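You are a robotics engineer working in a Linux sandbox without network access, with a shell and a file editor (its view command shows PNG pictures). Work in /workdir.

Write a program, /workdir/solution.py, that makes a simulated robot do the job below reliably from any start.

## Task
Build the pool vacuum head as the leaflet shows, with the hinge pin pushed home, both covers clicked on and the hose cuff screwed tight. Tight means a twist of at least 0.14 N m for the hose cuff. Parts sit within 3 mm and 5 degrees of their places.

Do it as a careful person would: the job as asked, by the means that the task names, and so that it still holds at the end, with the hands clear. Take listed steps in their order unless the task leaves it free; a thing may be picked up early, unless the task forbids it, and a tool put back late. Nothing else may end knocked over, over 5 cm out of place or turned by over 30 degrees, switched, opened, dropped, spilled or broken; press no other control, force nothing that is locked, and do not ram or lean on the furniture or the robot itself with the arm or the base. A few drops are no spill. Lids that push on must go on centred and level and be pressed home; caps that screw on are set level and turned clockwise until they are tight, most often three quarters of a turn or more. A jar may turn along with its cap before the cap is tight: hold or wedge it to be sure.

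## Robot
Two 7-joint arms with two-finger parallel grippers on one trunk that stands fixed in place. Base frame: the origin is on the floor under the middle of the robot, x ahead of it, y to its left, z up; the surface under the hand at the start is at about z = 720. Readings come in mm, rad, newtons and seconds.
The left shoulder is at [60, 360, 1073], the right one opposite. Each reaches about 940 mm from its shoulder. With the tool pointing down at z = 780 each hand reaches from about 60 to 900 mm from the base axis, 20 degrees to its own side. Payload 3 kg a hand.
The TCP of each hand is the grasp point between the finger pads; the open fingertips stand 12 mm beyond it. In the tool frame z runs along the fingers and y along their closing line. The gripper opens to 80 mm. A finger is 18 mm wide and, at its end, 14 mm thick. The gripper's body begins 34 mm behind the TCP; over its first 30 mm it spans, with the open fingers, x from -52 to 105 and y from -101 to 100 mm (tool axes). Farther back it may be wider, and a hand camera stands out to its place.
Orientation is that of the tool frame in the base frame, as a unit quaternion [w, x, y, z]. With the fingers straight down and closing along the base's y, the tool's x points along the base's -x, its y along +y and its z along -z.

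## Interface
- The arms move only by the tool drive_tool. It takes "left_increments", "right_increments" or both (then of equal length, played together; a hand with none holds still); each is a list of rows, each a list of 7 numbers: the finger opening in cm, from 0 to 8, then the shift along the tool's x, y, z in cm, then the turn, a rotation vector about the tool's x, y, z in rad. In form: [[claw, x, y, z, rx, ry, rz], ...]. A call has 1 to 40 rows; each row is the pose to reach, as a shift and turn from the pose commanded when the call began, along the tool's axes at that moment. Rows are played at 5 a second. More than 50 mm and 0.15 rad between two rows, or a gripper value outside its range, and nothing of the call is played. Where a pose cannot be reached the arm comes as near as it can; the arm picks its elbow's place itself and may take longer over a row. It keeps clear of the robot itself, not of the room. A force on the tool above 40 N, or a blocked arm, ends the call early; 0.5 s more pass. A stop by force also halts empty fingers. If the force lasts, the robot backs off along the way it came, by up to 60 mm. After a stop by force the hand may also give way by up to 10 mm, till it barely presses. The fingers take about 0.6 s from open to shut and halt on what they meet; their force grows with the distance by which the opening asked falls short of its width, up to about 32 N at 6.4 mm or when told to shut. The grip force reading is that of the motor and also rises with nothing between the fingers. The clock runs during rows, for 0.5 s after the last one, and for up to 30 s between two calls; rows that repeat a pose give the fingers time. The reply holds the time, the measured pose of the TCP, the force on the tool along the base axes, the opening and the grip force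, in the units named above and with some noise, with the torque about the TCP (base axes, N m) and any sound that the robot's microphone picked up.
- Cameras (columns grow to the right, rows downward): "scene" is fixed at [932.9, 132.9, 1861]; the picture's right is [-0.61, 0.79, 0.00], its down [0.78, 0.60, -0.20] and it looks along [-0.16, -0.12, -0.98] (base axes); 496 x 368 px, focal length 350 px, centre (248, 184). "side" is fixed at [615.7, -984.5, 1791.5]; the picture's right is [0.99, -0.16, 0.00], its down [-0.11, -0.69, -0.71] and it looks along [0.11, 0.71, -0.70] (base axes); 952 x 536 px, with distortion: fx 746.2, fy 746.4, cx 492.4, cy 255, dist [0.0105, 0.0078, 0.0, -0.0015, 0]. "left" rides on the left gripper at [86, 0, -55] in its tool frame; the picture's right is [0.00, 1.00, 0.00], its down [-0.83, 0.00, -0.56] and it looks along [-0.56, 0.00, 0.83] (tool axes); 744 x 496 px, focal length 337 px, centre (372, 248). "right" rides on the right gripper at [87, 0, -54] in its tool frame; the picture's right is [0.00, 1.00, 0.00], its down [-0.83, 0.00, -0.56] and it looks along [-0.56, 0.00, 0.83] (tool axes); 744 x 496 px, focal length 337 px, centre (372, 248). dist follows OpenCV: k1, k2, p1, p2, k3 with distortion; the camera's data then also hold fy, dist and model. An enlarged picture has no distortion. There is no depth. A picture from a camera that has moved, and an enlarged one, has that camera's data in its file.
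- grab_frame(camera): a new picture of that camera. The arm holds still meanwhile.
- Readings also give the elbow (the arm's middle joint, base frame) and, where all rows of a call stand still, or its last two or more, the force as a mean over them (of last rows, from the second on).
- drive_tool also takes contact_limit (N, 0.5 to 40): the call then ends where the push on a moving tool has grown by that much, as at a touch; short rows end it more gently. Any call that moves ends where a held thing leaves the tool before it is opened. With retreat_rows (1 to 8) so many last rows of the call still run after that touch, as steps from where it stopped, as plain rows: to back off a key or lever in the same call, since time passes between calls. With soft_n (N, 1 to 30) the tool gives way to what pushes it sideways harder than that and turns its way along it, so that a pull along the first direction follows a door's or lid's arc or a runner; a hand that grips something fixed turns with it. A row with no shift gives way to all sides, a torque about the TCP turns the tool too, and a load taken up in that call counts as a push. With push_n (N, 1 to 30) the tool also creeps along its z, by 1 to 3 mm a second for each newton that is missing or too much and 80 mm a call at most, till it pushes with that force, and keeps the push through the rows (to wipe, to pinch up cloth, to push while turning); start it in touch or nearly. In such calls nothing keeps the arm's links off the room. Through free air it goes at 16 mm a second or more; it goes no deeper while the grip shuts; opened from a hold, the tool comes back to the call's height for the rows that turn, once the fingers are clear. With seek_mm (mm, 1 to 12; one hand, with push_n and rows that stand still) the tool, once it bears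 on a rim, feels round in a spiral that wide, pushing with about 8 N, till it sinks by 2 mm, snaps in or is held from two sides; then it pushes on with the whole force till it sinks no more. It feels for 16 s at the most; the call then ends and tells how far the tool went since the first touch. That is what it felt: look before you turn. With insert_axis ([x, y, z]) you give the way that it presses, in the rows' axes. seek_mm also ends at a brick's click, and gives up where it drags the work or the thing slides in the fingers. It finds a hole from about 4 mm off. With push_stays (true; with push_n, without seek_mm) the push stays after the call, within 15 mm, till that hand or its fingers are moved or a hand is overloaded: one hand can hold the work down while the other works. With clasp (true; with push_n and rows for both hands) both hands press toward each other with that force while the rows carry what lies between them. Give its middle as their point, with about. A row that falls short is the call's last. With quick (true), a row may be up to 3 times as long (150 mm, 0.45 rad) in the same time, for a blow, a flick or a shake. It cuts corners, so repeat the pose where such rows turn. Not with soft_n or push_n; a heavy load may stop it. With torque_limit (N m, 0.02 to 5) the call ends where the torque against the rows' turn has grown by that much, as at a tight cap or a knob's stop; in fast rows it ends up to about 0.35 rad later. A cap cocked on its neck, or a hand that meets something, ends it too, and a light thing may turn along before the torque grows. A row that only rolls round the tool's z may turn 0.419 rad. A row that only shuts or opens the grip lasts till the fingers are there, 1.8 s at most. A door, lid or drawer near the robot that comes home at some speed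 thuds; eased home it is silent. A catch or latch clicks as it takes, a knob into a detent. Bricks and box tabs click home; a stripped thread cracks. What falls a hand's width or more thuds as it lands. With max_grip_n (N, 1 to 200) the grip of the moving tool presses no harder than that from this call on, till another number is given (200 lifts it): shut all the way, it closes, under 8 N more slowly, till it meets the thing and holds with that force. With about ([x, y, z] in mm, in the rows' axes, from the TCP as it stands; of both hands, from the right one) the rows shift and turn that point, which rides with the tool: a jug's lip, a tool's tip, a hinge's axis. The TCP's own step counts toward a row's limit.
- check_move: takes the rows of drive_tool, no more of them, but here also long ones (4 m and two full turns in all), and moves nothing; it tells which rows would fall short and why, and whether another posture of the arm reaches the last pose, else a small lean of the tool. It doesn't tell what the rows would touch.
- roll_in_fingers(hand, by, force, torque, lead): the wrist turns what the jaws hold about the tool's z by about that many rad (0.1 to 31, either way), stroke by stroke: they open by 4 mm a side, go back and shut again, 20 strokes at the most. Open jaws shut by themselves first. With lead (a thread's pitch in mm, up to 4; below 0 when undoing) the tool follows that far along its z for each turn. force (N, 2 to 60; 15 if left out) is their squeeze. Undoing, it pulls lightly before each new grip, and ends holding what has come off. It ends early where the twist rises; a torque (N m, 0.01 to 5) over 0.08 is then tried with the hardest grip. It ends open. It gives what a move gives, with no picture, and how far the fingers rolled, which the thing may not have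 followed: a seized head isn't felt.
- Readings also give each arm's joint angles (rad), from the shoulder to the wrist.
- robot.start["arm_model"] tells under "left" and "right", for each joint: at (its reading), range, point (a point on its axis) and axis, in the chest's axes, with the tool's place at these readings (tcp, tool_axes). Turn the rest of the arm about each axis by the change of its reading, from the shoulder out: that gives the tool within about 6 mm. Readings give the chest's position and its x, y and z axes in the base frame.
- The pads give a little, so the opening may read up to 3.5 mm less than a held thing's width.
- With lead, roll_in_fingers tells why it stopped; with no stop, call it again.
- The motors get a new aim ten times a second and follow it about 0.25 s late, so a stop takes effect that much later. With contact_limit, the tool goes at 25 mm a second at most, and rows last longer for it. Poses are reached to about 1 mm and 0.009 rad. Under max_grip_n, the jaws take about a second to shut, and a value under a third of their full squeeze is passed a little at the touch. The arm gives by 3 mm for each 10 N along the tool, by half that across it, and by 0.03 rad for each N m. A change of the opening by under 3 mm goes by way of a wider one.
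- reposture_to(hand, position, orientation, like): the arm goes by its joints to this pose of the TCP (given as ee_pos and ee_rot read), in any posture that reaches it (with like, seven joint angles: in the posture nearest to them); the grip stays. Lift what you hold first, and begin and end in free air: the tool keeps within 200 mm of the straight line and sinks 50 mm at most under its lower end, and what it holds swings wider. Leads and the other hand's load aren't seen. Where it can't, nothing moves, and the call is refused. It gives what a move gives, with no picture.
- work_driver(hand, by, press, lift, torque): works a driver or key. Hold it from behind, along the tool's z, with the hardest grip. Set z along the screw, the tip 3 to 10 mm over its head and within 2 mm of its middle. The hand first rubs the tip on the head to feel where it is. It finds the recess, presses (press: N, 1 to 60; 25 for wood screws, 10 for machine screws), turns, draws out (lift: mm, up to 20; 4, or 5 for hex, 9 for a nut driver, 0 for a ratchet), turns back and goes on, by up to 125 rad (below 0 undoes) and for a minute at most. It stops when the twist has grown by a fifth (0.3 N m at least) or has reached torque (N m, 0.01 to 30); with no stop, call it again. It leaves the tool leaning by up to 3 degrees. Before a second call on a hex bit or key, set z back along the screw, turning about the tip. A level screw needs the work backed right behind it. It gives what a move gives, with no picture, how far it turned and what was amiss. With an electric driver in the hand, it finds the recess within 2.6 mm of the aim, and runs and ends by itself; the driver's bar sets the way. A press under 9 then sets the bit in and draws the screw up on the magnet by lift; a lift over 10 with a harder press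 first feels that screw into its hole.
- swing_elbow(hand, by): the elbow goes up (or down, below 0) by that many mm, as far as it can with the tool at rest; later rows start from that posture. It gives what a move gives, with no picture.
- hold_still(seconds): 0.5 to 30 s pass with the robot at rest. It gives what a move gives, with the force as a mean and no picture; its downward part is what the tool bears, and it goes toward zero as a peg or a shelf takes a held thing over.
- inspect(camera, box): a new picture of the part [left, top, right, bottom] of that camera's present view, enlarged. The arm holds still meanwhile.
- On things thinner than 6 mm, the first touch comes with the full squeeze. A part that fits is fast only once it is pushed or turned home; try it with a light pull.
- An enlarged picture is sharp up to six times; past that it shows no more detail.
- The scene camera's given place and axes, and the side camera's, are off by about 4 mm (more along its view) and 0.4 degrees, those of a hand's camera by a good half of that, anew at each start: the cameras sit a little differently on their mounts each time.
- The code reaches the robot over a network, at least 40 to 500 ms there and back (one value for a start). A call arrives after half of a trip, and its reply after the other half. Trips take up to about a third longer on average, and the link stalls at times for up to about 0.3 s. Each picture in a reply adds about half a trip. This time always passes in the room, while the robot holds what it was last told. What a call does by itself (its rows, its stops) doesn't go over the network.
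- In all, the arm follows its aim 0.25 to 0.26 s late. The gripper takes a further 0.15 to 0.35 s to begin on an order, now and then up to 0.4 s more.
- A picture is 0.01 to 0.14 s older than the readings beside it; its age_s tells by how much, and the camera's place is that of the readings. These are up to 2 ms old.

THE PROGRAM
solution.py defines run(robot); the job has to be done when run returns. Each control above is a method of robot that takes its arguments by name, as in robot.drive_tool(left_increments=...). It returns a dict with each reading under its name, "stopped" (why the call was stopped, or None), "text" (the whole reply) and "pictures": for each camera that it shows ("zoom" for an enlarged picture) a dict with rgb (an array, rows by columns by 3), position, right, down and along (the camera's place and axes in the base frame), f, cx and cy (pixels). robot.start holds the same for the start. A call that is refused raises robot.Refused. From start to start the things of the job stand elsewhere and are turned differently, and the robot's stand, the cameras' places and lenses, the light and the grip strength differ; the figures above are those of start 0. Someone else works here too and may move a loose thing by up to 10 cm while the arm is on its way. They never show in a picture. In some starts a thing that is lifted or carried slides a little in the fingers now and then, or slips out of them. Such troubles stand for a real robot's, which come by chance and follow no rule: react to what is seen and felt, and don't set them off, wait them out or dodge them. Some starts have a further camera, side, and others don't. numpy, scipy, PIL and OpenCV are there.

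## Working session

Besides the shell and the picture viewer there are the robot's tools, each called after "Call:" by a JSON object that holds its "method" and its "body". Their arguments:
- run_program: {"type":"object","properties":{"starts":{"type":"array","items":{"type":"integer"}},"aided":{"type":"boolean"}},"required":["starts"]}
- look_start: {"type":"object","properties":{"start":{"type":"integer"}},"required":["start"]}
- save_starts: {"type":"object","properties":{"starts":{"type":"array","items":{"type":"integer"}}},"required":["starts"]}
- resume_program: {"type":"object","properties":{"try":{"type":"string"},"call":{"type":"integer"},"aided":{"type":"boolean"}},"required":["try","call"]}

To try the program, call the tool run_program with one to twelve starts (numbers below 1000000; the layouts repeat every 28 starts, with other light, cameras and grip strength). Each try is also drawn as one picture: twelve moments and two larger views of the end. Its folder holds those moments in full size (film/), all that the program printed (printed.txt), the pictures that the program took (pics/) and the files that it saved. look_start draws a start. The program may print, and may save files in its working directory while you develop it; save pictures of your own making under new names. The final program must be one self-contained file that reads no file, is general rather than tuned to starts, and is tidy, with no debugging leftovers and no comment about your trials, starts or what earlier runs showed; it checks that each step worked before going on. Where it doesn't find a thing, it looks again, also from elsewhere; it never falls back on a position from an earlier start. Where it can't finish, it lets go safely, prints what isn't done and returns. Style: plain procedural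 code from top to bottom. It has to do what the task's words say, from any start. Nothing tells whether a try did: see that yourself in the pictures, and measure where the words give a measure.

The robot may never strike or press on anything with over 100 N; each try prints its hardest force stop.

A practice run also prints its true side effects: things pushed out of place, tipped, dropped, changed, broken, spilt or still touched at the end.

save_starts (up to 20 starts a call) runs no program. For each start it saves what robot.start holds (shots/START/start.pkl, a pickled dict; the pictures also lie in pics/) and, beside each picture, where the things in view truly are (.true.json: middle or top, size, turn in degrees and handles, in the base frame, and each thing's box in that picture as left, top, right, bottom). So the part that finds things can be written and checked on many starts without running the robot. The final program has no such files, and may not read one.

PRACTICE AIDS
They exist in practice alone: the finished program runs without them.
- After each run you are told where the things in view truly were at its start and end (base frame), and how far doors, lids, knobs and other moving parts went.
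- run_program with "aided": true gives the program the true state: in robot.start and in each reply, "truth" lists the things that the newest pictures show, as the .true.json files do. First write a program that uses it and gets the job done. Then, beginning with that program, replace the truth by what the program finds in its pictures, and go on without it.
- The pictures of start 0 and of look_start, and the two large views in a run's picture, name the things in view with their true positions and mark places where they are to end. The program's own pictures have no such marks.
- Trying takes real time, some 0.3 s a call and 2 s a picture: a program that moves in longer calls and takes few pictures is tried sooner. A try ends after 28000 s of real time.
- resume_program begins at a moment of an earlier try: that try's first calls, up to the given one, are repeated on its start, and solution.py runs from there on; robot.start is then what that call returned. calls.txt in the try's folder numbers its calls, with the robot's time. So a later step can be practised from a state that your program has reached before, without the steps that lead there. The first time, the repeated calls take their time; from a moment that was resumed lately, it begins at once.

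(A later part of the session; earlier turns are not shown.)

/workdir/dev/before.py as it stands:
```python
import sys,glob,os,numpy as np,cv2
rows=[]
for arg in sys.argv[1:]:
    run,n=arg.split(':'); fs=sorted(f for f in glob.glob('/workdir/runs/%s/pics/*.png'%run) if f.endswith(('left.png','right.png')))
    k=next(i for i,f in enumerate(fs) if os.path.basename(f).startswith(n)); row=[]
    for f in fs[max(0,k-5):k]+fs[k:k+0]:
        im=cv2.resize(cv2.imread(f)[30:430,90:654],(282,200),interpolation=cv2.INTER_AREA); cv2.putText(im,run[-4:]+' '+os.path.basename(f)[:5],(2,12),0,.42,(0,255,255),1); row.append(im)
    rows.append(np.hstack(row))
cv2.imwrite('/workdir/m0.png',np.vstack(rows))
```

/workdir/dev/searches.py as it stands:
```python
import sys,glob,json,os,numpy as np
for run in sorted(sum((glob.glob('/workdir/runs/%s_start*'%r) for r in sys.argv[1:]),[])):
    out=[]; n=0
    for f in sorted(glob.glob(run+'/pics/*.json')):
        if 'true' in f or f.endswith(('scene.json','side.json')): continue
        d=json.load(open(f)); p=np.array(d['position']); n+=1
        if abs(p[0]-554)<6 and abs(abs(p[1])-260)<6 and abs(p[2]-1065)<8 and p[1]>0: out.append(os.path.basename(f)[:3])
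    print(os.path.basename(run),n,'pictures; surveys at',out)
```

Call:
{"method": "run_program", "body": {"starts": [2099,2100,2101,2102,2103,2104,2105,2106,2107,2108,2109,2110]}}

```text
start 2099: the program ran to its end; ended at 811 s after 447 calls; force stops 0; side effects: none; picture: runs/046_start2099/film.png
truly, at the start (base frame, mm): vacuum head plate middle [754.0, 59.0, 749.0], turned -79.0 degrees; pole handle middle [674.0, -149.0, 733.0], turned -82.0 degrees; hinge pin middle [765.0, -336.0, 730.0], turned -89.0 degrees; vacuum head wheel middle [829.0, -192.0, 748.0], turned -79.0 degrees; ballast weight middle [676.0, 449.0, 728.0], turned -55.0 degrees; vacuum head wheel middle [841.0, -251.0, 748.0], turned -79.0 degrees; ballast weight middle [660.0, 385.0, 728.0], turned -74.0 degrees; vacuum head wheel middle [850.0, -310.0, 748.0], turned -79.0 degrees; ballast weight middle [642.0, 321.0, 728.0], turned -85.0 degrees; vacuum head wheel middle [865.0, -369.0, 748.0], turned -79.0 degrees; ballast weight middle [682.0, 262.0, 728.0], turned -112.0 degrees; wheel cover middle [884.0, 436.0, 730.0], turned -77.0 degrees; wheel cover middle [835.0, 299.0, 730.0], turned -82.0 degrees; hose cuff middle [705.0, -243.0, 748.0], turned -79.0 degrees; wheel rest middle [846.0, -281.0, 725.0], turned -79.0 degrees
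truly, at the end (base frame, mm): vacuum head plate middle [658.0, -13.0, 749.0], turned -90.0 degrees; pole handle middle [716.0, -12.0, 766.0], turned -89.0 degrees; hinge pin middle [658.0, -27.0, 766.0], turned -89.0 degrees; vacuum head wheel middle [713.0, -113.0, 743.0], turned -90.0 degrees; ballast weight middle [658.0, -82.0, 742.0], turned -90.0 degrees; vacuum head wheel middle [713.0, 87.0, 743.0], turned -90.0 degrees; ballast weight middle [657.0, 118.0, 742.0], turned -90.0 degrees; vacuum head wheel middle [603.0, 86.0, 743.0], turned -90.0 degrees; ballast weight middle [658.0, 55.0, 742.0], turned -90.0 degrees; vacuum head wheel middle [603.0, -113.0, 743.0], turned -90.0 degrees; ballast weight middle [659.0, -145.0, 742.0], turned -90.0 degrees; wheel cover middle [962.0, 479.0, 730.0], turned -77.0 degrees; wheel cover middle [658.0, -113.0, 763.0], turned -90.0 degrees; hose cuff middle [705.0, -243.0, 748.0], turned -79.0 degrees; slotted lateral middle [761.0, -552.0, 734.0], turned -87.0 degrees; slotted lateral middle [751.0, -618.0, 734.0], turned -92.0 degrees
Not done: the cover does not go into its seat. Left to do: fit a cover, fit a cuff, tighten the cuff.

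start 2100: the program ran to its end; ended at 697 s after 359 calls; force stops 0; side effects: none; picture: runs/046_start2100/film.png
truly, at the start (base frame, mm): vacuum head plate middle [746.0, 52.0, 749.0], turned -75.0 degrees; pole handle middle [704.0, -162.0, 733.0], turned -80.0 degrees; hinge pin middle [592.0, -199.0, 730.0], turned -103.0 degrees; vacuum head wheel middle [831.0, -213.0, 748.0], turned -77.0 degrees; ballast weight middle [641.0, 452.0, 728.0], turned -118.0 degrees; vacuum head wheel middle [844.0, -271.0, 748.0], turned -77.0 degrees; ballast weight middle [674.0, 377.0, 728.0], turned -92.0 degrees; vacuum head wheel middle [855.0, -330.0, 748.0], turned -77.0 degrees; ballast weight middle [618.0, 330.0, 728.0], turned -69.0 degrees; vacuum head wheel middle [871.0, -388.0, 748.0], turned -77.0 degrees; ballast weight middle [641.0, 261.0, 728.0], turned -62.0 degrees; wheel cover middle [883.0, 405.0, 730.0], turned -93.0 degrees; wheel cover middle [815.0, 290.0, 730.0], turned -90.0 degrees; hose cuff middle [699.0, -285.0, 748.0], turned -81.0 degrees
truly, at the end (base frame, mm): vacuum head plate middle [658.0, -13.0, 749.0], turned -91.0 degrees; pole handle middle [716.0, -14.0, 766.0], turned -91.0 degrees; hinge pin middle [657.0, -28.0, 765.0], turned -91.0 degrees; vacuum head wheel middle [711.0, -115.0, 743.0], turned -91.0 degrees; ballast weight middle [656.0, -144.0, 742.0], turned -91.0 degrees; vacuum head wheel middle [715.0, 87.0, 743.0], turned -91.0 degrees; ballast weight middle [659.0, 55.0, 742.0], turned -92.0 degrees; vacuum head wheel middle [605.0, 88.0, 743.0], turned -91.0 degrees; ballast weight middle [660.0, 118.0, 742.0], turned -91.0 degrees; vacuum head wheel middle [601.0, -111.0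, 743.0], turned -91.0 degrees; ballast weight middle [656.0, -82.0, 742.0], turned -90.0 degrees; wheel cover middle [660.0, 87.0, 763.0], turned -91.0 degrees; wheel cover middle [656.0, -113.0, 763.0], turned -91.0 degrees; hose cuff middle [606.0, -12.0, 778.0], turned 127.0 degrees; slotted lateral middle [761.0, -552.0, 734.0], turned -87.0 degrees; slotted lateral middle [751.0, -618.0, 734.0], turned -92.0 degrees

start 2101: the program ran to its end; ended at 728 s after 384 calls; force stops 0; side effects: none; picture: runs/046_start2101/film.png
truly, at the start (base frame, mm): vacuum head plate middle [749.0, 59.0, 749.0], turned -77.0 degrees; pole handle middle [667.0, -205.0, 733.0], turned -83.0 degrees; hinge pin middle [626.0, -296.0, 730.0], turned -73.0 degrees; vacuum head wheel middle [894.0, -220.0, 748.0], turned -107.0 degrees; ballast weight middle [709.0, 498.0, 728.0], turned -94.0 degrees; vacuum head wheel middle [876.0, -277.0, 748.0], turned -107.0 degrees; ballast weight middle [618.0, 398.0, 728.0], turned -113.0 degrees; vacuum head wheel middle [856.0, -334.0, 748.0], turned -107.0 degrees; ballast weight middle [676.0, 321.0, 728.0], turned -58.0 degrees; vacuum head wheel middle [841.0, -392.0, 748.0], turned -107.0 degrees; ballast weight middle [679.0, 259.0, 728.0], turned -90.0 degrees; wheel cover middle [926.0, 435.0, 730.0], turned -116.0 degrees; wheel cover middle [834.0, 290.0, 730.0], turned -90.0 degrees; hose cuff middle [739.0, -290.0, 748.0], turned -93.0 degrees; wheel rest middle [866.0, -305.0, 725.0], turned -107.0 degrees
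truly, at the end (base frame, mm): vacuum head plate middle [663.0, -10.0, 749.0], turned -91.0 degrees; pole handle middle [721.0, -10.0, 766.0], turned -90.0 degrees; hinge pin middle [663.0, -24.0, 766.0], turned -90.0 degrees; vacuum head wheel middle [607.0, -109.0, 743.0], turned -91.0 degrees; ballast weight middle [664.0, 59.0, 742.0], turned -91.0 degrees; vacuum head wheel middle [609.0, 91.0, 743.0], turned -91.0 degrees; ballast weight middle [662.0, -141.0, 742.0], turned -91.0 degrees; vacuum head wheel middle [717.0, -111.0, 743.0], turned -91.0 degrees; vacuum head wheel middle [719.0, 90.0, 743.0], turned -91.0 degrees; ballast weight middle [664.0, 122.0, 742.0], turned -91.0 degrees; wheel cover middle [664.0, 90.0, 763.0], turned -91.0 degrees; wheel cover middle [661.0, -110.0, 763.0], turned -91.0 degrees; hose cuff middle [611.0, -9.0, 778.0], turned 116.0 degrees; slotted lateral middle [761.0, -552.0, 734.0], turned -87.0 degrees; slotted lateral middle [751.0, -618.0, 734.0], turned -92.0 degrees

start 2102: the program ran to its end; ended at 608 s after 363 calls; force stops 0; side effects: none; picture: runs/046_start2102/film.png
truly, at the start (base frame, mm): vacuum head plate middle [793.0, 43.0, 749.0], turned -85.0 degrees; pole handle middle [672.0, -161.0, 733.0], turned -78.0 degrees; hinge pin middle [610.0, -302.0, 730.0], turned -105.0 degrees; vacuum head wheel middle [810.0, -215.0, 748.0], turned -77.0 degrees; ballast weight middle [617.0, 452.0, 728.0], turned -100.0 degrees; vacuum head wheel middle [823.0, -274.0, 748.0], turned -77.0 degrees; ballast weight middle [634.0, 361.0, 728.0], turned -102.0 degrees; vacuum head wheel middle [835.0, -333.0, 748.0], turned -77.0 degrees; ballast weight middle [630.0, 308.0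, 728.0], turned -75.0 degrees; vacuum head wheel middle [850.0, -391.0, 748.0], turned -77.0 degrees; ballast weight middle [607.0, 234.0, 728.0], turned -70.0 degrees; wheel cover middle [806.0, 425.0, 730.0], turned -99.0 degrees; wheel cover middle [815.0, 284.0, 730.0], turned -95.0 degrees; hose cuff middle [698.0, -254.0, 748.0], turned -67.0 degrees
truly, at the end (base frame, mm): vacuum head plate middle [655.0, -16.0, 749.0], turned -95.0 degrees; pole handle middle [713.0, -22.0, 766.0], turned -95.0 degrees; hinge pin middle [653.0, -31.0, 766.0], turned -95.0 degrees; vacuum head wheel middle [609.0, 89.0, 743.0], turned -95.0 degrees; ballast weight middle [644.0, -147.0, 742.0], turned -95.0 degrees; vacuum head wheel middle [701.0, -121.0, 743.0], turned -95.0 degrees; ballast weight middle [666.0, 114.0, 742.0], turned -95.0 degrees; vacuum head wheel middle [718.0, 79.0, 743.0], turned -95.0 degrees; ballast weight middle [661.0, 53.0, 742.0], turned -95.0 degrees; vacuum head wheel middle [591.0, -112.0, 743.0], turned -95.0 degrees; ballast weight middle [649.0, -86.0, 742.0], turned -96.0 degrees; wheel cover middle [646.0, -116.0, 763.0], turned -95.0 degrees; wheel cover middle [664.0, 83.0, 763.0], turned -95.0 degrees; hose cuff middle [603.0, -12.0, 778.0], turned 123.0 degrees; slotted lateral middle [761.0, -552.0, 734.0], turned -87.0 degrees; slotted lateral middle [751.0, -618.0, 734.0], turned -92.0 degrees

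start 2103: the program ran to its end; ended at 721 s after 404 calls; force stops 0; side effects: none; picture: runs/046_start2103/film.png
truly, at the start (base frame, mm): vacuum head plate middle [741.0, 26.0, 749.0], turned -89.0 degrees; pole handle middle [648.0, -188.0, 733.0], turned -66.0 degrees; hinge pin middle [604.0, -304.0, 730.0], turned -64.0 degrees; vacuum head wheel middle [847.0, -189.0, 748.0], turned -96.0 degrees; ballast weight middle [619.0, 473.0, 728.0], turned -109.0 degrees; vacuum head wheel middle [841.0, -248.0, 748.0], turned -96.0 degrees; ballast weight middle [646.0, 359.0, 728.0], turned -96.0 degrees; vacuum head wheel middle [833.0, -308.0, 748.0], turned -96.0 degrees; ballast weight middle [670.0, 306.0, 728.0], turned -82.0 degrees; vacuum head wheel middle [830.0, -368.0, 748.0], turned -96.0 degrees; ballast weight middle [682.0, 238.0, 728.0], turned -66.0 degrees; wheel cover middle [892.0, 448.0, 730.0], turned -72.0 degrees; wheel cover middle [823.0, 292.0, 730.0], turned -85.0 degrees; hose cuff middle [719.0, -334.0, 748.0], turned -66.0 degrees
truly, at the end (base frame, mm): vacuum head plate middle [659.0, -12.0, 749.0], turned -90.0 degrees; pole handle middle [717.0, -12.0, 766.0], turned 90.0 degrees; hinge pin middle [659.0, -26.0, 766.0], turned -90.0 degrees; vacuum head wheel middle [603.0, -113.0, 743.0], turned -91.0 degrees; ballast weight middle [658.0, -144.0, 742.0], turned -90.0 degrees; vacuum head wheel middle [605.0, 87.0, 743.0], turned -90.0 degrees; ballast weight middle [659.0, 57.0, 742.0], turned -91.0 degrees; vacuum head wheel middle [714.0, -113.0, 743.0], turned -91.0 degrees; ballast weight middle [660.0, 119.0, 742.0], turned -91.0 degrees; vacuum head wheel middle [715.0, 88.0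, 743.0], turned -90.0 degrees; ballast weight middle [659.0, -81.0, 742.0], turned -90.0 degrees; wheel cover middle [660.0, 88.0, 763.0], turned -90.0 degrees; wheel cover middle [659.0, -112.0, 763.0], turned -90.0 degrees; hose cuff middle [607.0, -12.0, 778.0], turned 144.0 degrees; slotted lateral middle [761.0, -552.0, 734.0], turned -87.0 degrees; slotted lateral middle [751.0, -618.0, 734.0], turned -92.0 degrees

start 2104: the program ran to its end; ended at 637 s after 362 calls; force stops 0; side effects: none; picture: runs/046_start2104/film.png
truly, at the start (base frame, mm): vacuum head plate middle [738.0, 51.0, 749.0], turned -86.0 degrees; pole handle middle [680.0, -199.0, 733.0], turned -82.0 degrees; hinge pin middle [630.0, -290.0, 730.0], turned -58.0 degrees; vacuum head wheel middle [829.0, -201.0, 748.0], turned -82.0 degrees; ballast weight middle [650.0, 482.0, 728.0], turned -74.0 degrees; vacuum head wheel middle [838.0, -260.0, 748.0], turned -82.0 degrees; ballast weight middle [643.0, 396.0, 728.0], turned -115.0 degrees; vacuum head wheel middle [844.0, -320.0, 748.0], turned -82.0 degrees; ballast weight middle [648.0, 313.0, 728.0], turned -77.0 degrees; vacuum head wheel middle [855.0, -379.0, 748.0], turned -82.0 degrees; ballast weight middle [681.0, 243.0, 728.0], turned -102.0 degrees; wheel cover middle [871.0, 454.0, 730.0], turned -110.0 degrees; wheel cover middle [829.0, 290.0, 730.0], turned -90.0 degrees; hose cuff middle [707.0, -320.0, 748.0], turned -111.0 degrees; wheel rest middle [841.0, -290.0, 725.0], turned -82.0 degrees; slotted lateral middle [761.0, -552.0, 734.0], turned -87.0 degrees
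truly, at the end (base frame, mm): vacuum head plate middle [658.0, -9.0, 749.0], turned -91.0 degrees; pole handle middle [716.0, -9.0, 766.0], turned -90.0 degrees; hinge pin middle [658.0, -25.0, 765.0], turned -90.0 degrees; vacuum head wheel middle [605.0, 92.0, 743.0], turned -91.0 degrees; ballast weight middle [660.0, 122.0, 742.0], turned -91.0 degrees; vacuum head wheel middle [712.0, -111.0, 743.0], turned -91.0 degrees; ballast weight middle [656.0, -140.0, 742.0], turned -90.0 degrees; vacuum head wheel middle [715.0, 90.0, 743.0], turned -91.0 degrees; ballast weight middle [657.0, -78.0, 742.0], turned -91.0 degrees; vacuum head wheel middle [602.0, -109.0, 743.0], turned -91.0 degrees; ballast weight middle [659.0, 60.0, 742.0], turned -91.0 degrees; wheel cover middle [660.0, 91.0, 763.0], turned -91.0 degrees; wheel cover middle [657.0, -109.0, 763.0], turned -91.0 degrees; hose cuff middle [606.0, -9.0, 778.0], turned 97.0 degrees; slotted lateral middle [761.0, -552.0, 734.0], turned -87.0 degrees; slotted lateral middle [751.0, -618.0, 734.0], turned -92.0 degrees

start 2105: the program ran to its end; ended at 807 s after 415 calls; force stops 0; side effects: none; picture: runs/046_start2105/film.png
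truly, at the start (base frame, mm): vacuum head plate middle [747.0, 54.0, 749.0], turned -84.0 degrees; pole handle middle [705.0, -187.0, 733.0], turned -107.0 degrees; hinge pin middle [605.0, -180.0, 730.0], turned -94.0 degrees; vacuum head wheel middle [827.0, -167.0, 748.0], turned -88.0 degrees; ballast weight middle [616.0, 475.0, 728.0], turned -73.0 degrees; vacuum head wheel middle [830.0, -227.0, 748.0], turned -88.0 degrees; ballast weight middle [632.0, 420.0, 728.0], turned -89.0 degrees; vacuum head wheel middle [830.0, -287.0, 748.0], turned -88.0 degrees; ballast weight middle [651.0, 367.0, 728.0], turned -77.0 degrees; vacuum head wheel middle [834.0, -347.0, 748.0], turned -88.0 degrees; ballast weight middle [634.0, 299.0, 728.0], turned -101.0 degrees; wheel cover middle [822.0, 430.0, 730.0], turned -67.0 degrees; wheel cover middle [802.0, 285.0, 730.0], turned -85.0 degrees; hose cuff middle [727.0, -296.0, 748.0], turned -104.0 degrees; wheel rest middle [830.0, -257.0, 725.0], turned -88.0 degrees
truly, at the end (base frame, mm): vacuum head plate middle [663.0, -14.0, 749.0], turned -91.0 degrees; pole handle middle [722.0, -14.0, 766.0], turned -91.0 degrees; hinge pin middle [663.0, -28.0, 766.0], turned -90.0 degrees; vacuum head wheel middle [607.0, -114.0, 743.0], turned -91.0 degrees; ballast weight middle [664.0, 117.0, 742.0], turned -91.0 degrees; vacuum head wheel middle [610.0, 86.0, 743.0], turned -91.0 degrees; ballast weight middle [664.0, 54.0, 742.0], turned -91.0 degrees; vacuum head wheel middle [717.0, -115.0, 743.0], turned -91.0 degrees; ballast weight middle [661.0, -83.0, 742.0], turned -91.0 degrees; vacuum head wheel middle [720.0, 86.0, 743.0], turned -91.0 degrees; ballast weight middle [661.0, -145.0, 742.0],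 turned -91.0 degrees; wheel cover middle [665.0, 86.0, 763.0], turned -91.0 degrees; wheel cover middle [661.0, -114.0, 763.0], turned -91.0 degrees; hose cuff middle [611.0, -14.0, 778.0], turned 105.0 degrees; slotted lateral middle [761.0, -552.0, 734.0], turned -87.0 degrees; slotted lateral middle [751.0, -618.0, 734.0], turned -92.0 degrees

start 2106: the program ran to its end; ended at 697 s after 431 calls; force stops 0; side effects: none; picture: runs/046_start2106/film.png
truly, at the start (base frame, mm): vacuum head plate middle [741.0, 59.0, 749.0], turned -81.0 degrees; pole handle middle [648.0, -169.0, 733.0], turned -67.0 degrees; hinge pin middle [602.0, -309.0, 730.0], turned -65.0 degrees; vacuum head wheel middle [930.0, -213.0, 748.0], turned -114.0 degrees; ballast weight middle [649.0, 430.0, 728.0], turned -75.0 degrees; vacuum head wheel middle [906.0, -268.0, 748.0], turned -114.0 degrees; ballast weight middle [629.0, 384.0, 728.0], turned -80.0 degrees; vacuum head wheel middle [880.0, -322.0, 748.0], turned -114.0 degrees; ballast weight middle [626.0, 326.0, 728.0], turned -94.0 degrees; vacuum head wheel middle [858.0, -378.0, 748.0], turned -114.0 degrees; ballast weight middle [611.0, 279.0, 728.0], turned -90.0 degrees; wheel cover middle [811.0, 455.0, 730.0], turned -103.0 degrees; wheel cover middle [807.0, 296.0, 730.0], turned -90.0 degrees; hose cuff middle [694.0, -256.0, 748.0], turned -106.0 degrees; wheel rest middle [893.0, -295.0, 725.0], turned -114.0 degrees; slotted lateral middle [761.0, -552.0, 734.0], turned -87.0 degrees
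truly, at the end (base frame, mm): vacuum head plate middle [660.0, -8.0, 749.0], turned -90.0 degrees; pole handle middle [719.0, -8.0, 766.0], turned -90.0 degrees; hinge pin middle [660.0, -23.0, 765.0], turned -90.0 degrees; vacuum head wheel middle [605.0, -107.0, 743.0], turned 90.0 degrees; ballast weight middle [661.0, 123.0, 742.0], turned -91.0 degrees; vacuum head wheel middle [606.0, 93.0, 743.0], turned -91.0 degrees; ballast weight middle [659.0, -77.0, 742.0], turned -90.0 degrees; vacuum head wheel middle [715.0, -108.0, 743.0], turned -90.0 degrees; ballast weight middle [661.0, 61.0, 742.0], turned -90.0 degrees; vacuum head wheel middle [717.0, 92.0, 743.0], turned -90.0 degrees; ballast weight middle [660.0, -139.0, 742.0], turned -90.0 degrees; wheel cover middle [660.0, -108.0, 763.0], turned -90.0 degrees; wheel cover middle [661.0, 92.0, 763.0], turned -90.0 degrees; hose cuff middle [608.0, -8.0, 778.0], turned 89.0 degrees; slotted lateral middle [761.0, -552.0, 734.0], turned -87.0 degrees; slotted lateral middle [751.0, -618.0, 734.0], turned -92.0 degrees

start 2107: the program ran to its end; ended at 761 s after 397 calls; force stops 0; side effects: none; picture: runs/046_start2107/film.png
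truly, at the start (base frame, mm): vacuum head plate middle [789.0, 45.0, 749.0], turned -102.0 degrees; pole handle middle [671.0, -185.0, 733.0], turned -83.0 degrees; hinge pin middle [669.0, -314.0, 730.0], turned -82.0 degrees; vacuum head wheel middle [821.0, -225.0, 748.0], turned -87.0 degrees; ballast weight middle [616.0, 428.0, 728.0], turned -102.0 degrees; vacuum head wheel middle [824.0, -285.0, 748.0], turned -87.0 degrees; ballast weight middle [650.0, 383.0, 728.0], turned -80.0 degrees; vacuum head wheel middle [825.0, -345.0, 748.0], turned -87.0 degrees; ballast weight middle [613.0, 311.0, 728.0], turned -88.0 degrees; vacuum head wheel middle [830.0, -405.0, 748.0], turned -87.0 degrees; ballast weight middle [608.0, 219.0, 728.0], turned -92.0 degrees; wheel cover middle [802.0, 460.0, 730.0], turned -105.0 degrees; wheel cover middle [803.0, 305.0, 730.0], turned -108.0 degrees; hose cuff middle [746.0, -320.0, 748.0], turned -125.0 degrees
truly, at the end (base frame, mm): vacuum head plate middle [659.0, -14.0, 749.0], turned -93.0 degrees; pole handle middle [716.0, -16.0, 766.0], turned -92.0 degrees; hinge pin middle [658.0, -29.0, 766.0], turned -92.0 degrees; vacuum head wheel middle [609.0, 90.0, 743.0], turned -93.0 degrees; ballast weight middle [652.0, -145.0, 742.0], turned -93.0 degrees; vacuum head wheel middle [708.0, -116.0, 743.0], turned -93.0 degrees; ballast weight middle [665.0, 117.0, 742.0], turned -93.0 degrees; vacuum head wheel middle [718.0, 84.0, 743.0], turned -93.0 degrees; ballast weight middle [661.0, 55.0, 742.0], turned -93.0 degrees; vacuum head wheel middle [598.0, -110.0, 743.0], turned -93.0 degrees; ballast weight middle [655.0, -83.0, 742.0], turned -93.0 degrees; wheel cover middle [653.0, -114.0, 763.0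], turned -93.0 degrees; wheel cover middle [664.0, 86.0, 763.0], turned -93.0 degrees; hose cuff middle [607.0, -11.0, 778.0], turned 82.0 degrees; slotted lateral middle [761.0, -552.0, 734.0], turned -87.0 degrees; slotted lateral middle [751.0, -618.0, 734.0], turned -92.0 degrees

start 2108: the program ran to its end; ended at 768 s after 448 calls; force stops 0; side effects: none; picture: runs/046_start2108/film.png
truly, at the start (base frame, mm): vacuum head plate middle [768.0, 62.0, 749.0], turned -97.0 degrees; pole handle middle [668.0, -167.0, 733.0], turned -108.0 degrees; hinge pin middle [613.0, -274.0, 730.0], turned -69.0 degrees; vacuum head wheel middle [835.0, -205.0, 748.0], turned -92.0 degrees; ballast weight middle [663.0, 480.0, 728.0], turned -119.0 degrees; vacuum head wheel middle [833.0, -265.0, 748.0], turned -92.0 degrees; ballast weight middle [621.0, 414.0, 728.0], turned -113.0 degrees; vacuum head wheel middle [828.0, -324.0, 748.0], turned -92.0 degrees; ballast weight middle [624.0, 339.0, 728.0], turned -91.0 degrees; vacuum head wheel middle [828.0, -385.0, 748.0], turned -92.0 degrees; ballast weight middle [603.0, 199.0, 728.0], turned -100.0 degrees; wheel cover middle [838.0, 461.0, 730.0], turned -98.0 degrees; wheel cover middle [785.0, 309.0, 730.0], turned -102.0 degrees; hose cuff middle [719.0, -256.0, 748.0], turned -111.0 degrees; wheel rest middle [831.0, -295.0, 725.0], turned -92.0 degrees
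truly, at the end (base frame, mm): vacuum head plate middle [665.0, -12.0, 749.0], turned -90.0 degrees; pole handle middle [724.0, -12.0, 766.0], turned -90.0 degrees; hinge pin middle [665.0, -27.0, 765.0], turned -90.0 degrees; vacuum head wheel middle [609.0, -111.0, 743.0], turned -90.0 degrees; ballast weight middle [664.0, -143.0, 742.0], turned -90.0 degrees; vacuum head wheel middle [611.0, 88.0, 743.0], turned -91.0 degrees; ballast weight middle [666.0, 57.0, 742.0], turned -90.0 degrees; vacuum head wheel middle [719.0, -112.0, 743.0], turned -91.0 degrees; ballast weight middle [665.0, 119.0, 742.0], turned -90.0 degrees; vacuum head wheel middle [721.0, 88.0, 743.0], turned -90.0 degrees; ballast weight middle [664.0, -81.0, 742.0], turned -90.0 degrees; wheel cover middle [666.0, 88.0, 763.0], turned -90.0 degrees; wheel cover middle [665.0, -112.0, 763.0], turned -90.0 degrees; hose cuff middle [613.0, -12.0, 778.0], turned 84.0 degrees; slotted lateral middle [761.0, -552.0, 734.0], turned -87.0 degrees; slotted lateral middle [751.0, -618.0, 734.0], turned -92.0 degrees

start 2109: the program ran to its end; ended at 855 s after 409 calls; force stops 0; side effects: none; picture: runs/046_start2109/film.png
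truly, at the start (base frame, mm): vacuum head plate middle [748.0, 43.0, 749.0], turned -82.0 degrees; pole handle middle [691.0, -192.0, 733.0], turned -95.0 degrees; hinge pin middle [609.0, -297.0, 730.0], turned -67.0 degrees; vacuum head wheel middle [814.0, -224.0, 748.0], turned -69.0 degrees; ballast weight middle [667.0, 434.0, 728.0], turned -79.0 degrees; vacuum head wheel middle [835.0, -281.0, 748.0], turned -69.0 degrees; ballast weight middle [672.0, 359.0, 728.0], turned -88.0 degrees; vacuum head wheel middle [854.0, -337.0, 748.0], turned -69.0 degrees; ballast weight middle [608.0, 301.0, 728.0], turned -83.0 degrees; vacuum head wheel middle [878.0, -393.0, 748.0], turned -69.0 degrees; ballast weight middle [621.0, 233.0, 728.0], turned -95.0 degrees; wheel cover middle [860.0, 428.0, 730.0], turned -93.0 degrees; wheel cover middle [842.0, 296.0, 730.0], turned -91.0 degrees; hose cuff middle [699.0, -287.0, 748.0], turned -57.0 degrees
truly, at the end (base frame, mm): vacuum head plate middle [658.0, -11.0, 749.0], turned -90.0 degrees; pole handle middle [716.0, -11.0, 766.0], turned -90.0 degrees; hinge pin middle [658.0, -25.0, 766.0], turned -90.0 degrees; vacuum head wheel middle [713.0, -111.0, 743.0], turned -90.0 degrees; ballast weight middle [658.0, 58.0, 742.0], turned -90.0 degrees; vacuum head wheel middle [713.0, 89.0, 743.0], turned -90.0 degrees; ballast weight middle [657.0, -143.0, 742.0], turned -91.0 degrees; vacuum head wheel middle [604.0, 89.0, 743.0], turned -91.0 degrees; ballast weight middle [657.0, -80.0, 742.0], turned -90.0 degrees; vacuum head wheel middle [602.0, -110.0, 743.0], turned -90.0 degrees; ballast weight middle [632.0, 147.0, 730.0], turned -91.0 degrees; wheel cover middle [860.0, 428.0, 730.0], turned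 -93.0 degrees; wheel cover middle [842.0, 296.0, 730.0], turned -91.0 degrees; hose cuff middle [699.0, -287.0, 748.0], turned -57.0 degrees; slotted lateral middle [761.0, -552.0, 734.0], turned -87.0 degrees; slotted lateral middle [751.0, -618.0, 734.0], turned -92.0 degrees
Not done: the weight does not go into its seat. Left to do: fit a weight, fit a cover, fit a cover, fit a cuff, tighten the cuff.

start 2110: the program ran to its end; ended at 720 s after 415 calls; force stops 0; side effects: none; picture: runs/046_start2110/film.png
truly, at the start (base frame, mm): vacuum head plate middle [792.0, 67.0, 749.0], turned -82.0 degrees; pole handle middle [687.0, -140.0, 733.0], turned -91.0 degrees; hinge pin middle [701.0, -324.0, 730.0], turned -93.0 degrees; vacuum head wheel middle [813.0, -193.0, 748.0], turned -74.0 degrees; ballast weight middle [649.0, 441.0, 728.0], turned -91.0 degrees; vacuum head wheel middle [829.0, -251.0, 748.0], turned -74.0 degrees; ballast weight middle [626.0, 378.0, 728.0], turned -73.0 degrees; vacuum head wheel middle [843.0, -309.0, 748.0], turned -74.0 degrees; ballast weight middle [613.0, 206.0, 728.0], turned -78.0 degrees; vacuum head wheel middle [862.0, -366.0, 748.0], turned -74.0 degrees; ballast weight middle [626.0, 271.0, 728.0], turned -120.0 degrees; wheel cover middle [815.0, 456.0, 730.0], turned -106.0 degrees; wheel cover middle [804.0, 309.0, 730.0], turned -97.0 degrees; hose cuff middle [667.0, -195.0, 748.0], turned -88.0 degrees; slotted lateral middle [751.0, -618.0, 734.0], turned -92.0 degrees
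truly, at the end (base frame, mm): vacuum head plate middle [655.0, -13.0, 749.0], turned -96.0 degrees; pole handle middle [713.0, -21.0, 766.0], turned -96.0 degrees; hinge pin middle [653.0, -27.0, 766.0], turned -97.0 degrees; vacuum head wheel middle [611.0, 93.0, 743.0], turned -97.0 degrees; ballast weight middle [662.0, 55.0, 742.0], turned -97.0 degrees; vacuum head wheel middle [698.0, -120.0, 743.0], turned -96.0 degrees; ballast weight middle [670.0, 117.0, 742.0], turned -96.0 degrees; vacuum head wheel middle [720.0, 80.0, 743.0], turned -96.0 degrees; ballast weight middle [646.0, -82.0, 742.0], turned -96.0 degrees; vacuum head wheel middle [589.0, -107.0, 743.0], turned -96.0 degrees; ballast weight middle [640.0, -144.0, 742.0], turned -96.0 degrees; wheel cover middle [643.0, -113.0, 763.0], turned -96.0 degrees; wheel cover middle [666.0, 86.0, 763.0], turned -96.0 degrees; hose cuff middle [603.0, -8.0, 778.0], turned 123.0 degrees; slotted lateral middle [761.0, -552.0, 734.0], turned -87.0 degrees; slotted lateral middle [751.0, -618.0, 734.0], turned -92.0 degrees
```

```bash
cd /workdir; cmp solution.py dev/solution_044.py && echo "clean build"; wc -c runs/046_start*/printed.txt; python dev/searches.py 046
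```

```text
clean build
102 runs/046_start2099/printed.txt
  0 runs/046_start2100/printed.txt
  0 runs/046_start2101/printed.txt
  0 runs/046_start2102/printed.txt
  0 runs/046_start2103/printed.txt
  0 runs/046_start2104/printed.txt
  0 runs/046_start2105/printed.txt
  0 runs/046_start2106/printed.txt
  0 runs/046_start2107/printed.txt
  0 runs/046_start2108/printed.txt
130 runs/046_start2109/printed.txt
  0 runs/046_start2110/printed.txt
232 total
046_start2099 155 pictures; surveys at ['003', '316', '335', '350', '365', '380', '395', '410', '424', '439', '454', '469', '484']
046_start2100 111 pictures; surveys at ['003']
046_start2101 118 pictures; surveys at ['003']
046_start2102 113 pictures; surveys at ['002']
046_start2103 128 pictures; surveys at ['002', '056']
046_start2104 113 pictures; surveys at ['002']
046_start2105 129 pictures; surveys at ['004']
046_start2106 136 pictures; surveys at ['003']
046_start2107 124 pictures; surveys at ['002', '171']
046_start2108 144 pictures; surveys at ['003', '087']
046_start2109 141 pictures; surveys at ['003', '278', '299', '312', '328', '343', '358', '373', '388', '403', '418', '432', '447']
046_start2110 129 pictures; surveys at ['002']
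```

```bash
cd /workdir && python dev/before.py 046_start2099:316 046_start2099:335 046_start2109:278 046_start2109:299 046_start2109:312 && cp m0.png m1.png && python dev/before.py 046_start2103:056 046_start2107:171 046_start2108:087; ls runs/046_start2109/pics | grep png | sed -n 66,90p | tr '\n' ' '; sed -n 265,335p solution.py
```

```text
223_left.png 225_left.png 227_left.png 234_left.png 236_left.png 239_left.png 244_left.png 246_left.png 248_left.png 254_left.png 257_left.png 260_left.png 264_left.png 266_left.png 268_left.png 278_left.png 280_right.png 283_left.png 286_left.png 288_left.png 291_right.png 293_right.png 296_right.png 299_left.png 301_right.png 

# ---------------------------------------------------------------- What the leaflet and the parts' shapes tell

def grips(point, width, depths, pitches, bearings=(LEVEL,), cost=0.0):
    """Ways to hold a part: (cost, tool pose in the part's frame, width between the pads)."""
    return [(cost + k / 2, frame(point, bearing @ turn(Y, -pitch) @ DOWN) @ frame((0, 0, -depth)), width)
            for k, depth in enumerate(depths) for pitch in pitches for bearing in bearings]


def rolled(step, flip):
    return [turn(X, roll) @ turn(Z, flip) for roll in range(-90, 90, step)]


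def symmetries(*turns):
    """The turns that leave a part looking the same, from (axis, number of steps round it)."""
    found = np.eye(4)[None]
    for axis, count in turns:
        found = np.array([spin(axis, 360 * k / count) @ twin for k in range(count) for twin in found])
    return found


# The seats on the plate, in the leaflet's order.
SEATS = {'handle': [(0, 0, 46.2)],
         'pin': [(0, -19, 46.2)],
         'wheel': [(55, 100, 22.6), (55, -100, 22.6), (-55, 100, 22.6), (-55, -100, 22.6)],
         'weight': [(0, -131, 22), (0, -69, 22), (0, 69, 22), (0, 131, 22)],
         'cover': [(0, -100, 32.1), (0, 100, 32.1)],
         'cuff': [(-52, 0, 37.2)]}
# From its seat: where a part starts its way in, and where it is let go.
ENTRY = {'handle': 26 * Z, 'pin': -40 * Y, 'wheel': 33 * Z, 'weight': 9 * Z, 'cover': 16 * Z, 'cuff': 8 * Z}
RELEASE = {'handle': 0 * Z, 'pin': 0 * Y, 'wheel': 5.5 * Z, 'weight': 2.5 * Z, 'cover': 0 * Z, 'cuff': 0 * Z}
# Going in: how far past that place the hand aims, the force that stops it, and how far short the seat holds the part.
PRESS = {'handle': (1, 4, 2), 'pin': (1, 5, 22), 'wheel': (0, 4, 3), 'weight': (0, 4, 1.8), 'cover': (5, 10, 7),
         'cuff': (2, 4, 1.8)}
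THREAD = 7   # how far the cuff sinks as it is screwed on
PRESSED = ('pin', 'cover')
TWINS = {'plate': symmetries(), 'handle': symmetries((X, 2)), 'pin': symmetries((Y, 90)),
         'wheel': symmetries((Y, 45), (Z, 2)), 'weight': symmetries((X, 2), (Z, 2)), 'cover': symmetries((Z, 2)),
         'cuff': symmetries((Z, 24))}
AXES = {'pin': Y, 'wheel': Y, 'cuff': Z}
GRIPS = {
    'plate': grips((0, 1.6, 46.2), 40.4, (3,), range(-40, 41, 10), [LEVEL, turn(Z, 180)]),
    'pinned plate': grips((0, -10.6, 46.2), 64.8, (3, 7), range(-40, 41, 10), [LEVEL, turn(Z, 180)]),
    'handle': grips((57, 0, 0), 27, (4.5, 7), range(-20, 21, 10), rolled(6, 0))
    + grips((57, 0, 0), 27, (4.5, 7), range(-20, 21, 10), rolled(6, 180), cost=3),
    'pin': grips((0, -12, 0), 20.6, (5, 7, 9), (-10, 0, 10), [turn(Z, 90)])
    + grips((0, -12, 0), 20.6, (5, 7, 9), (-10, 0, 10), [turn(Z, -90)], cost=4),
    'wheel': grips((0, 0, 0), 20, (19,), (0,)),
    'weight': grips((0, 0, 0), 20, (11,), range(-25, 26, 5))
    + grips((0, 0, 0), 56, (11, 5), range(-25, 26, 5), [turn(Z, 90)], cost=3),
    'cover': grips((0, 0, 20.5), 14, (0,), range(-25, 26, 5)),
    'cuff': grips((0, 0, 43), 38, (0,), range(-20, 21, 10))}
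# Further ways to hold a part, good only for setting it aside.
SPARE_GRIPS = {
    'handle': [grip for along in (57, 100) for grip in
               grips((along, 0, 0), 27, (4.5, 8), range(-40, 41, 20), rolled(10, 0) + rolled(10, 180), cost=2)],
    'pin': [grip for along, width, cost in ((-12, 20.6, 2), (14, 8, 5), (28, 8, 5)) for grip in
            grips((0, along, 0), width, (5, 9), range(-90, 91, 15), [turn(Z, 90), turn(Z, -90)], cost)]
    + [grip for aside in (-5, 0, 5) for grip in grips((aside, 5.5, 0), 59, (5,), (0,), [LEVEL, turn(Z, 180)], 8)],
    'wheel': grips((0, 0, 0), 20, (24,), (0,)) + grips((0, 0, 0), 44, (0, 7), range(-80, 81, 10), [turn(Z, 90)], 3)
    + grips((0, 16, 0), 8, (8.5, 11), (-105, -90, -75), [turn(Z, 90)], 8),
    'weight': [grip for along in (-18, 0, 18) for width, roll in ((20, 0), (16, 90)) for grip in
               grips((along, 0, 0), width, (11, 14, 17), range(-90, 90, 10), [turn(X, roll)])]
    + grips((0, 0, 0), 56, (11, 5), range(-90, 90, 5), [turn(Z, 90)], cost=3),
    'cover': grips((-12, 0, 20.5), 14, (0,), range(-50, 51, 5), [LEVEL, turn(Z, 180)]),
    'cuff': [grip for height, width in ((43, 38), (30, 38), (9, 46)) for grip in
             grips((0, 0, height), width, (0, 6), range(-180, 180, 15), cost=2)]}
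# The turn on the table after which a part looks the same.
PERIODS = {'plate': 360, 'handle': 360, 'pin': 360, 'wheel': 180, 'weight': 180, 'cover': 180, 'cuff': 1}
```

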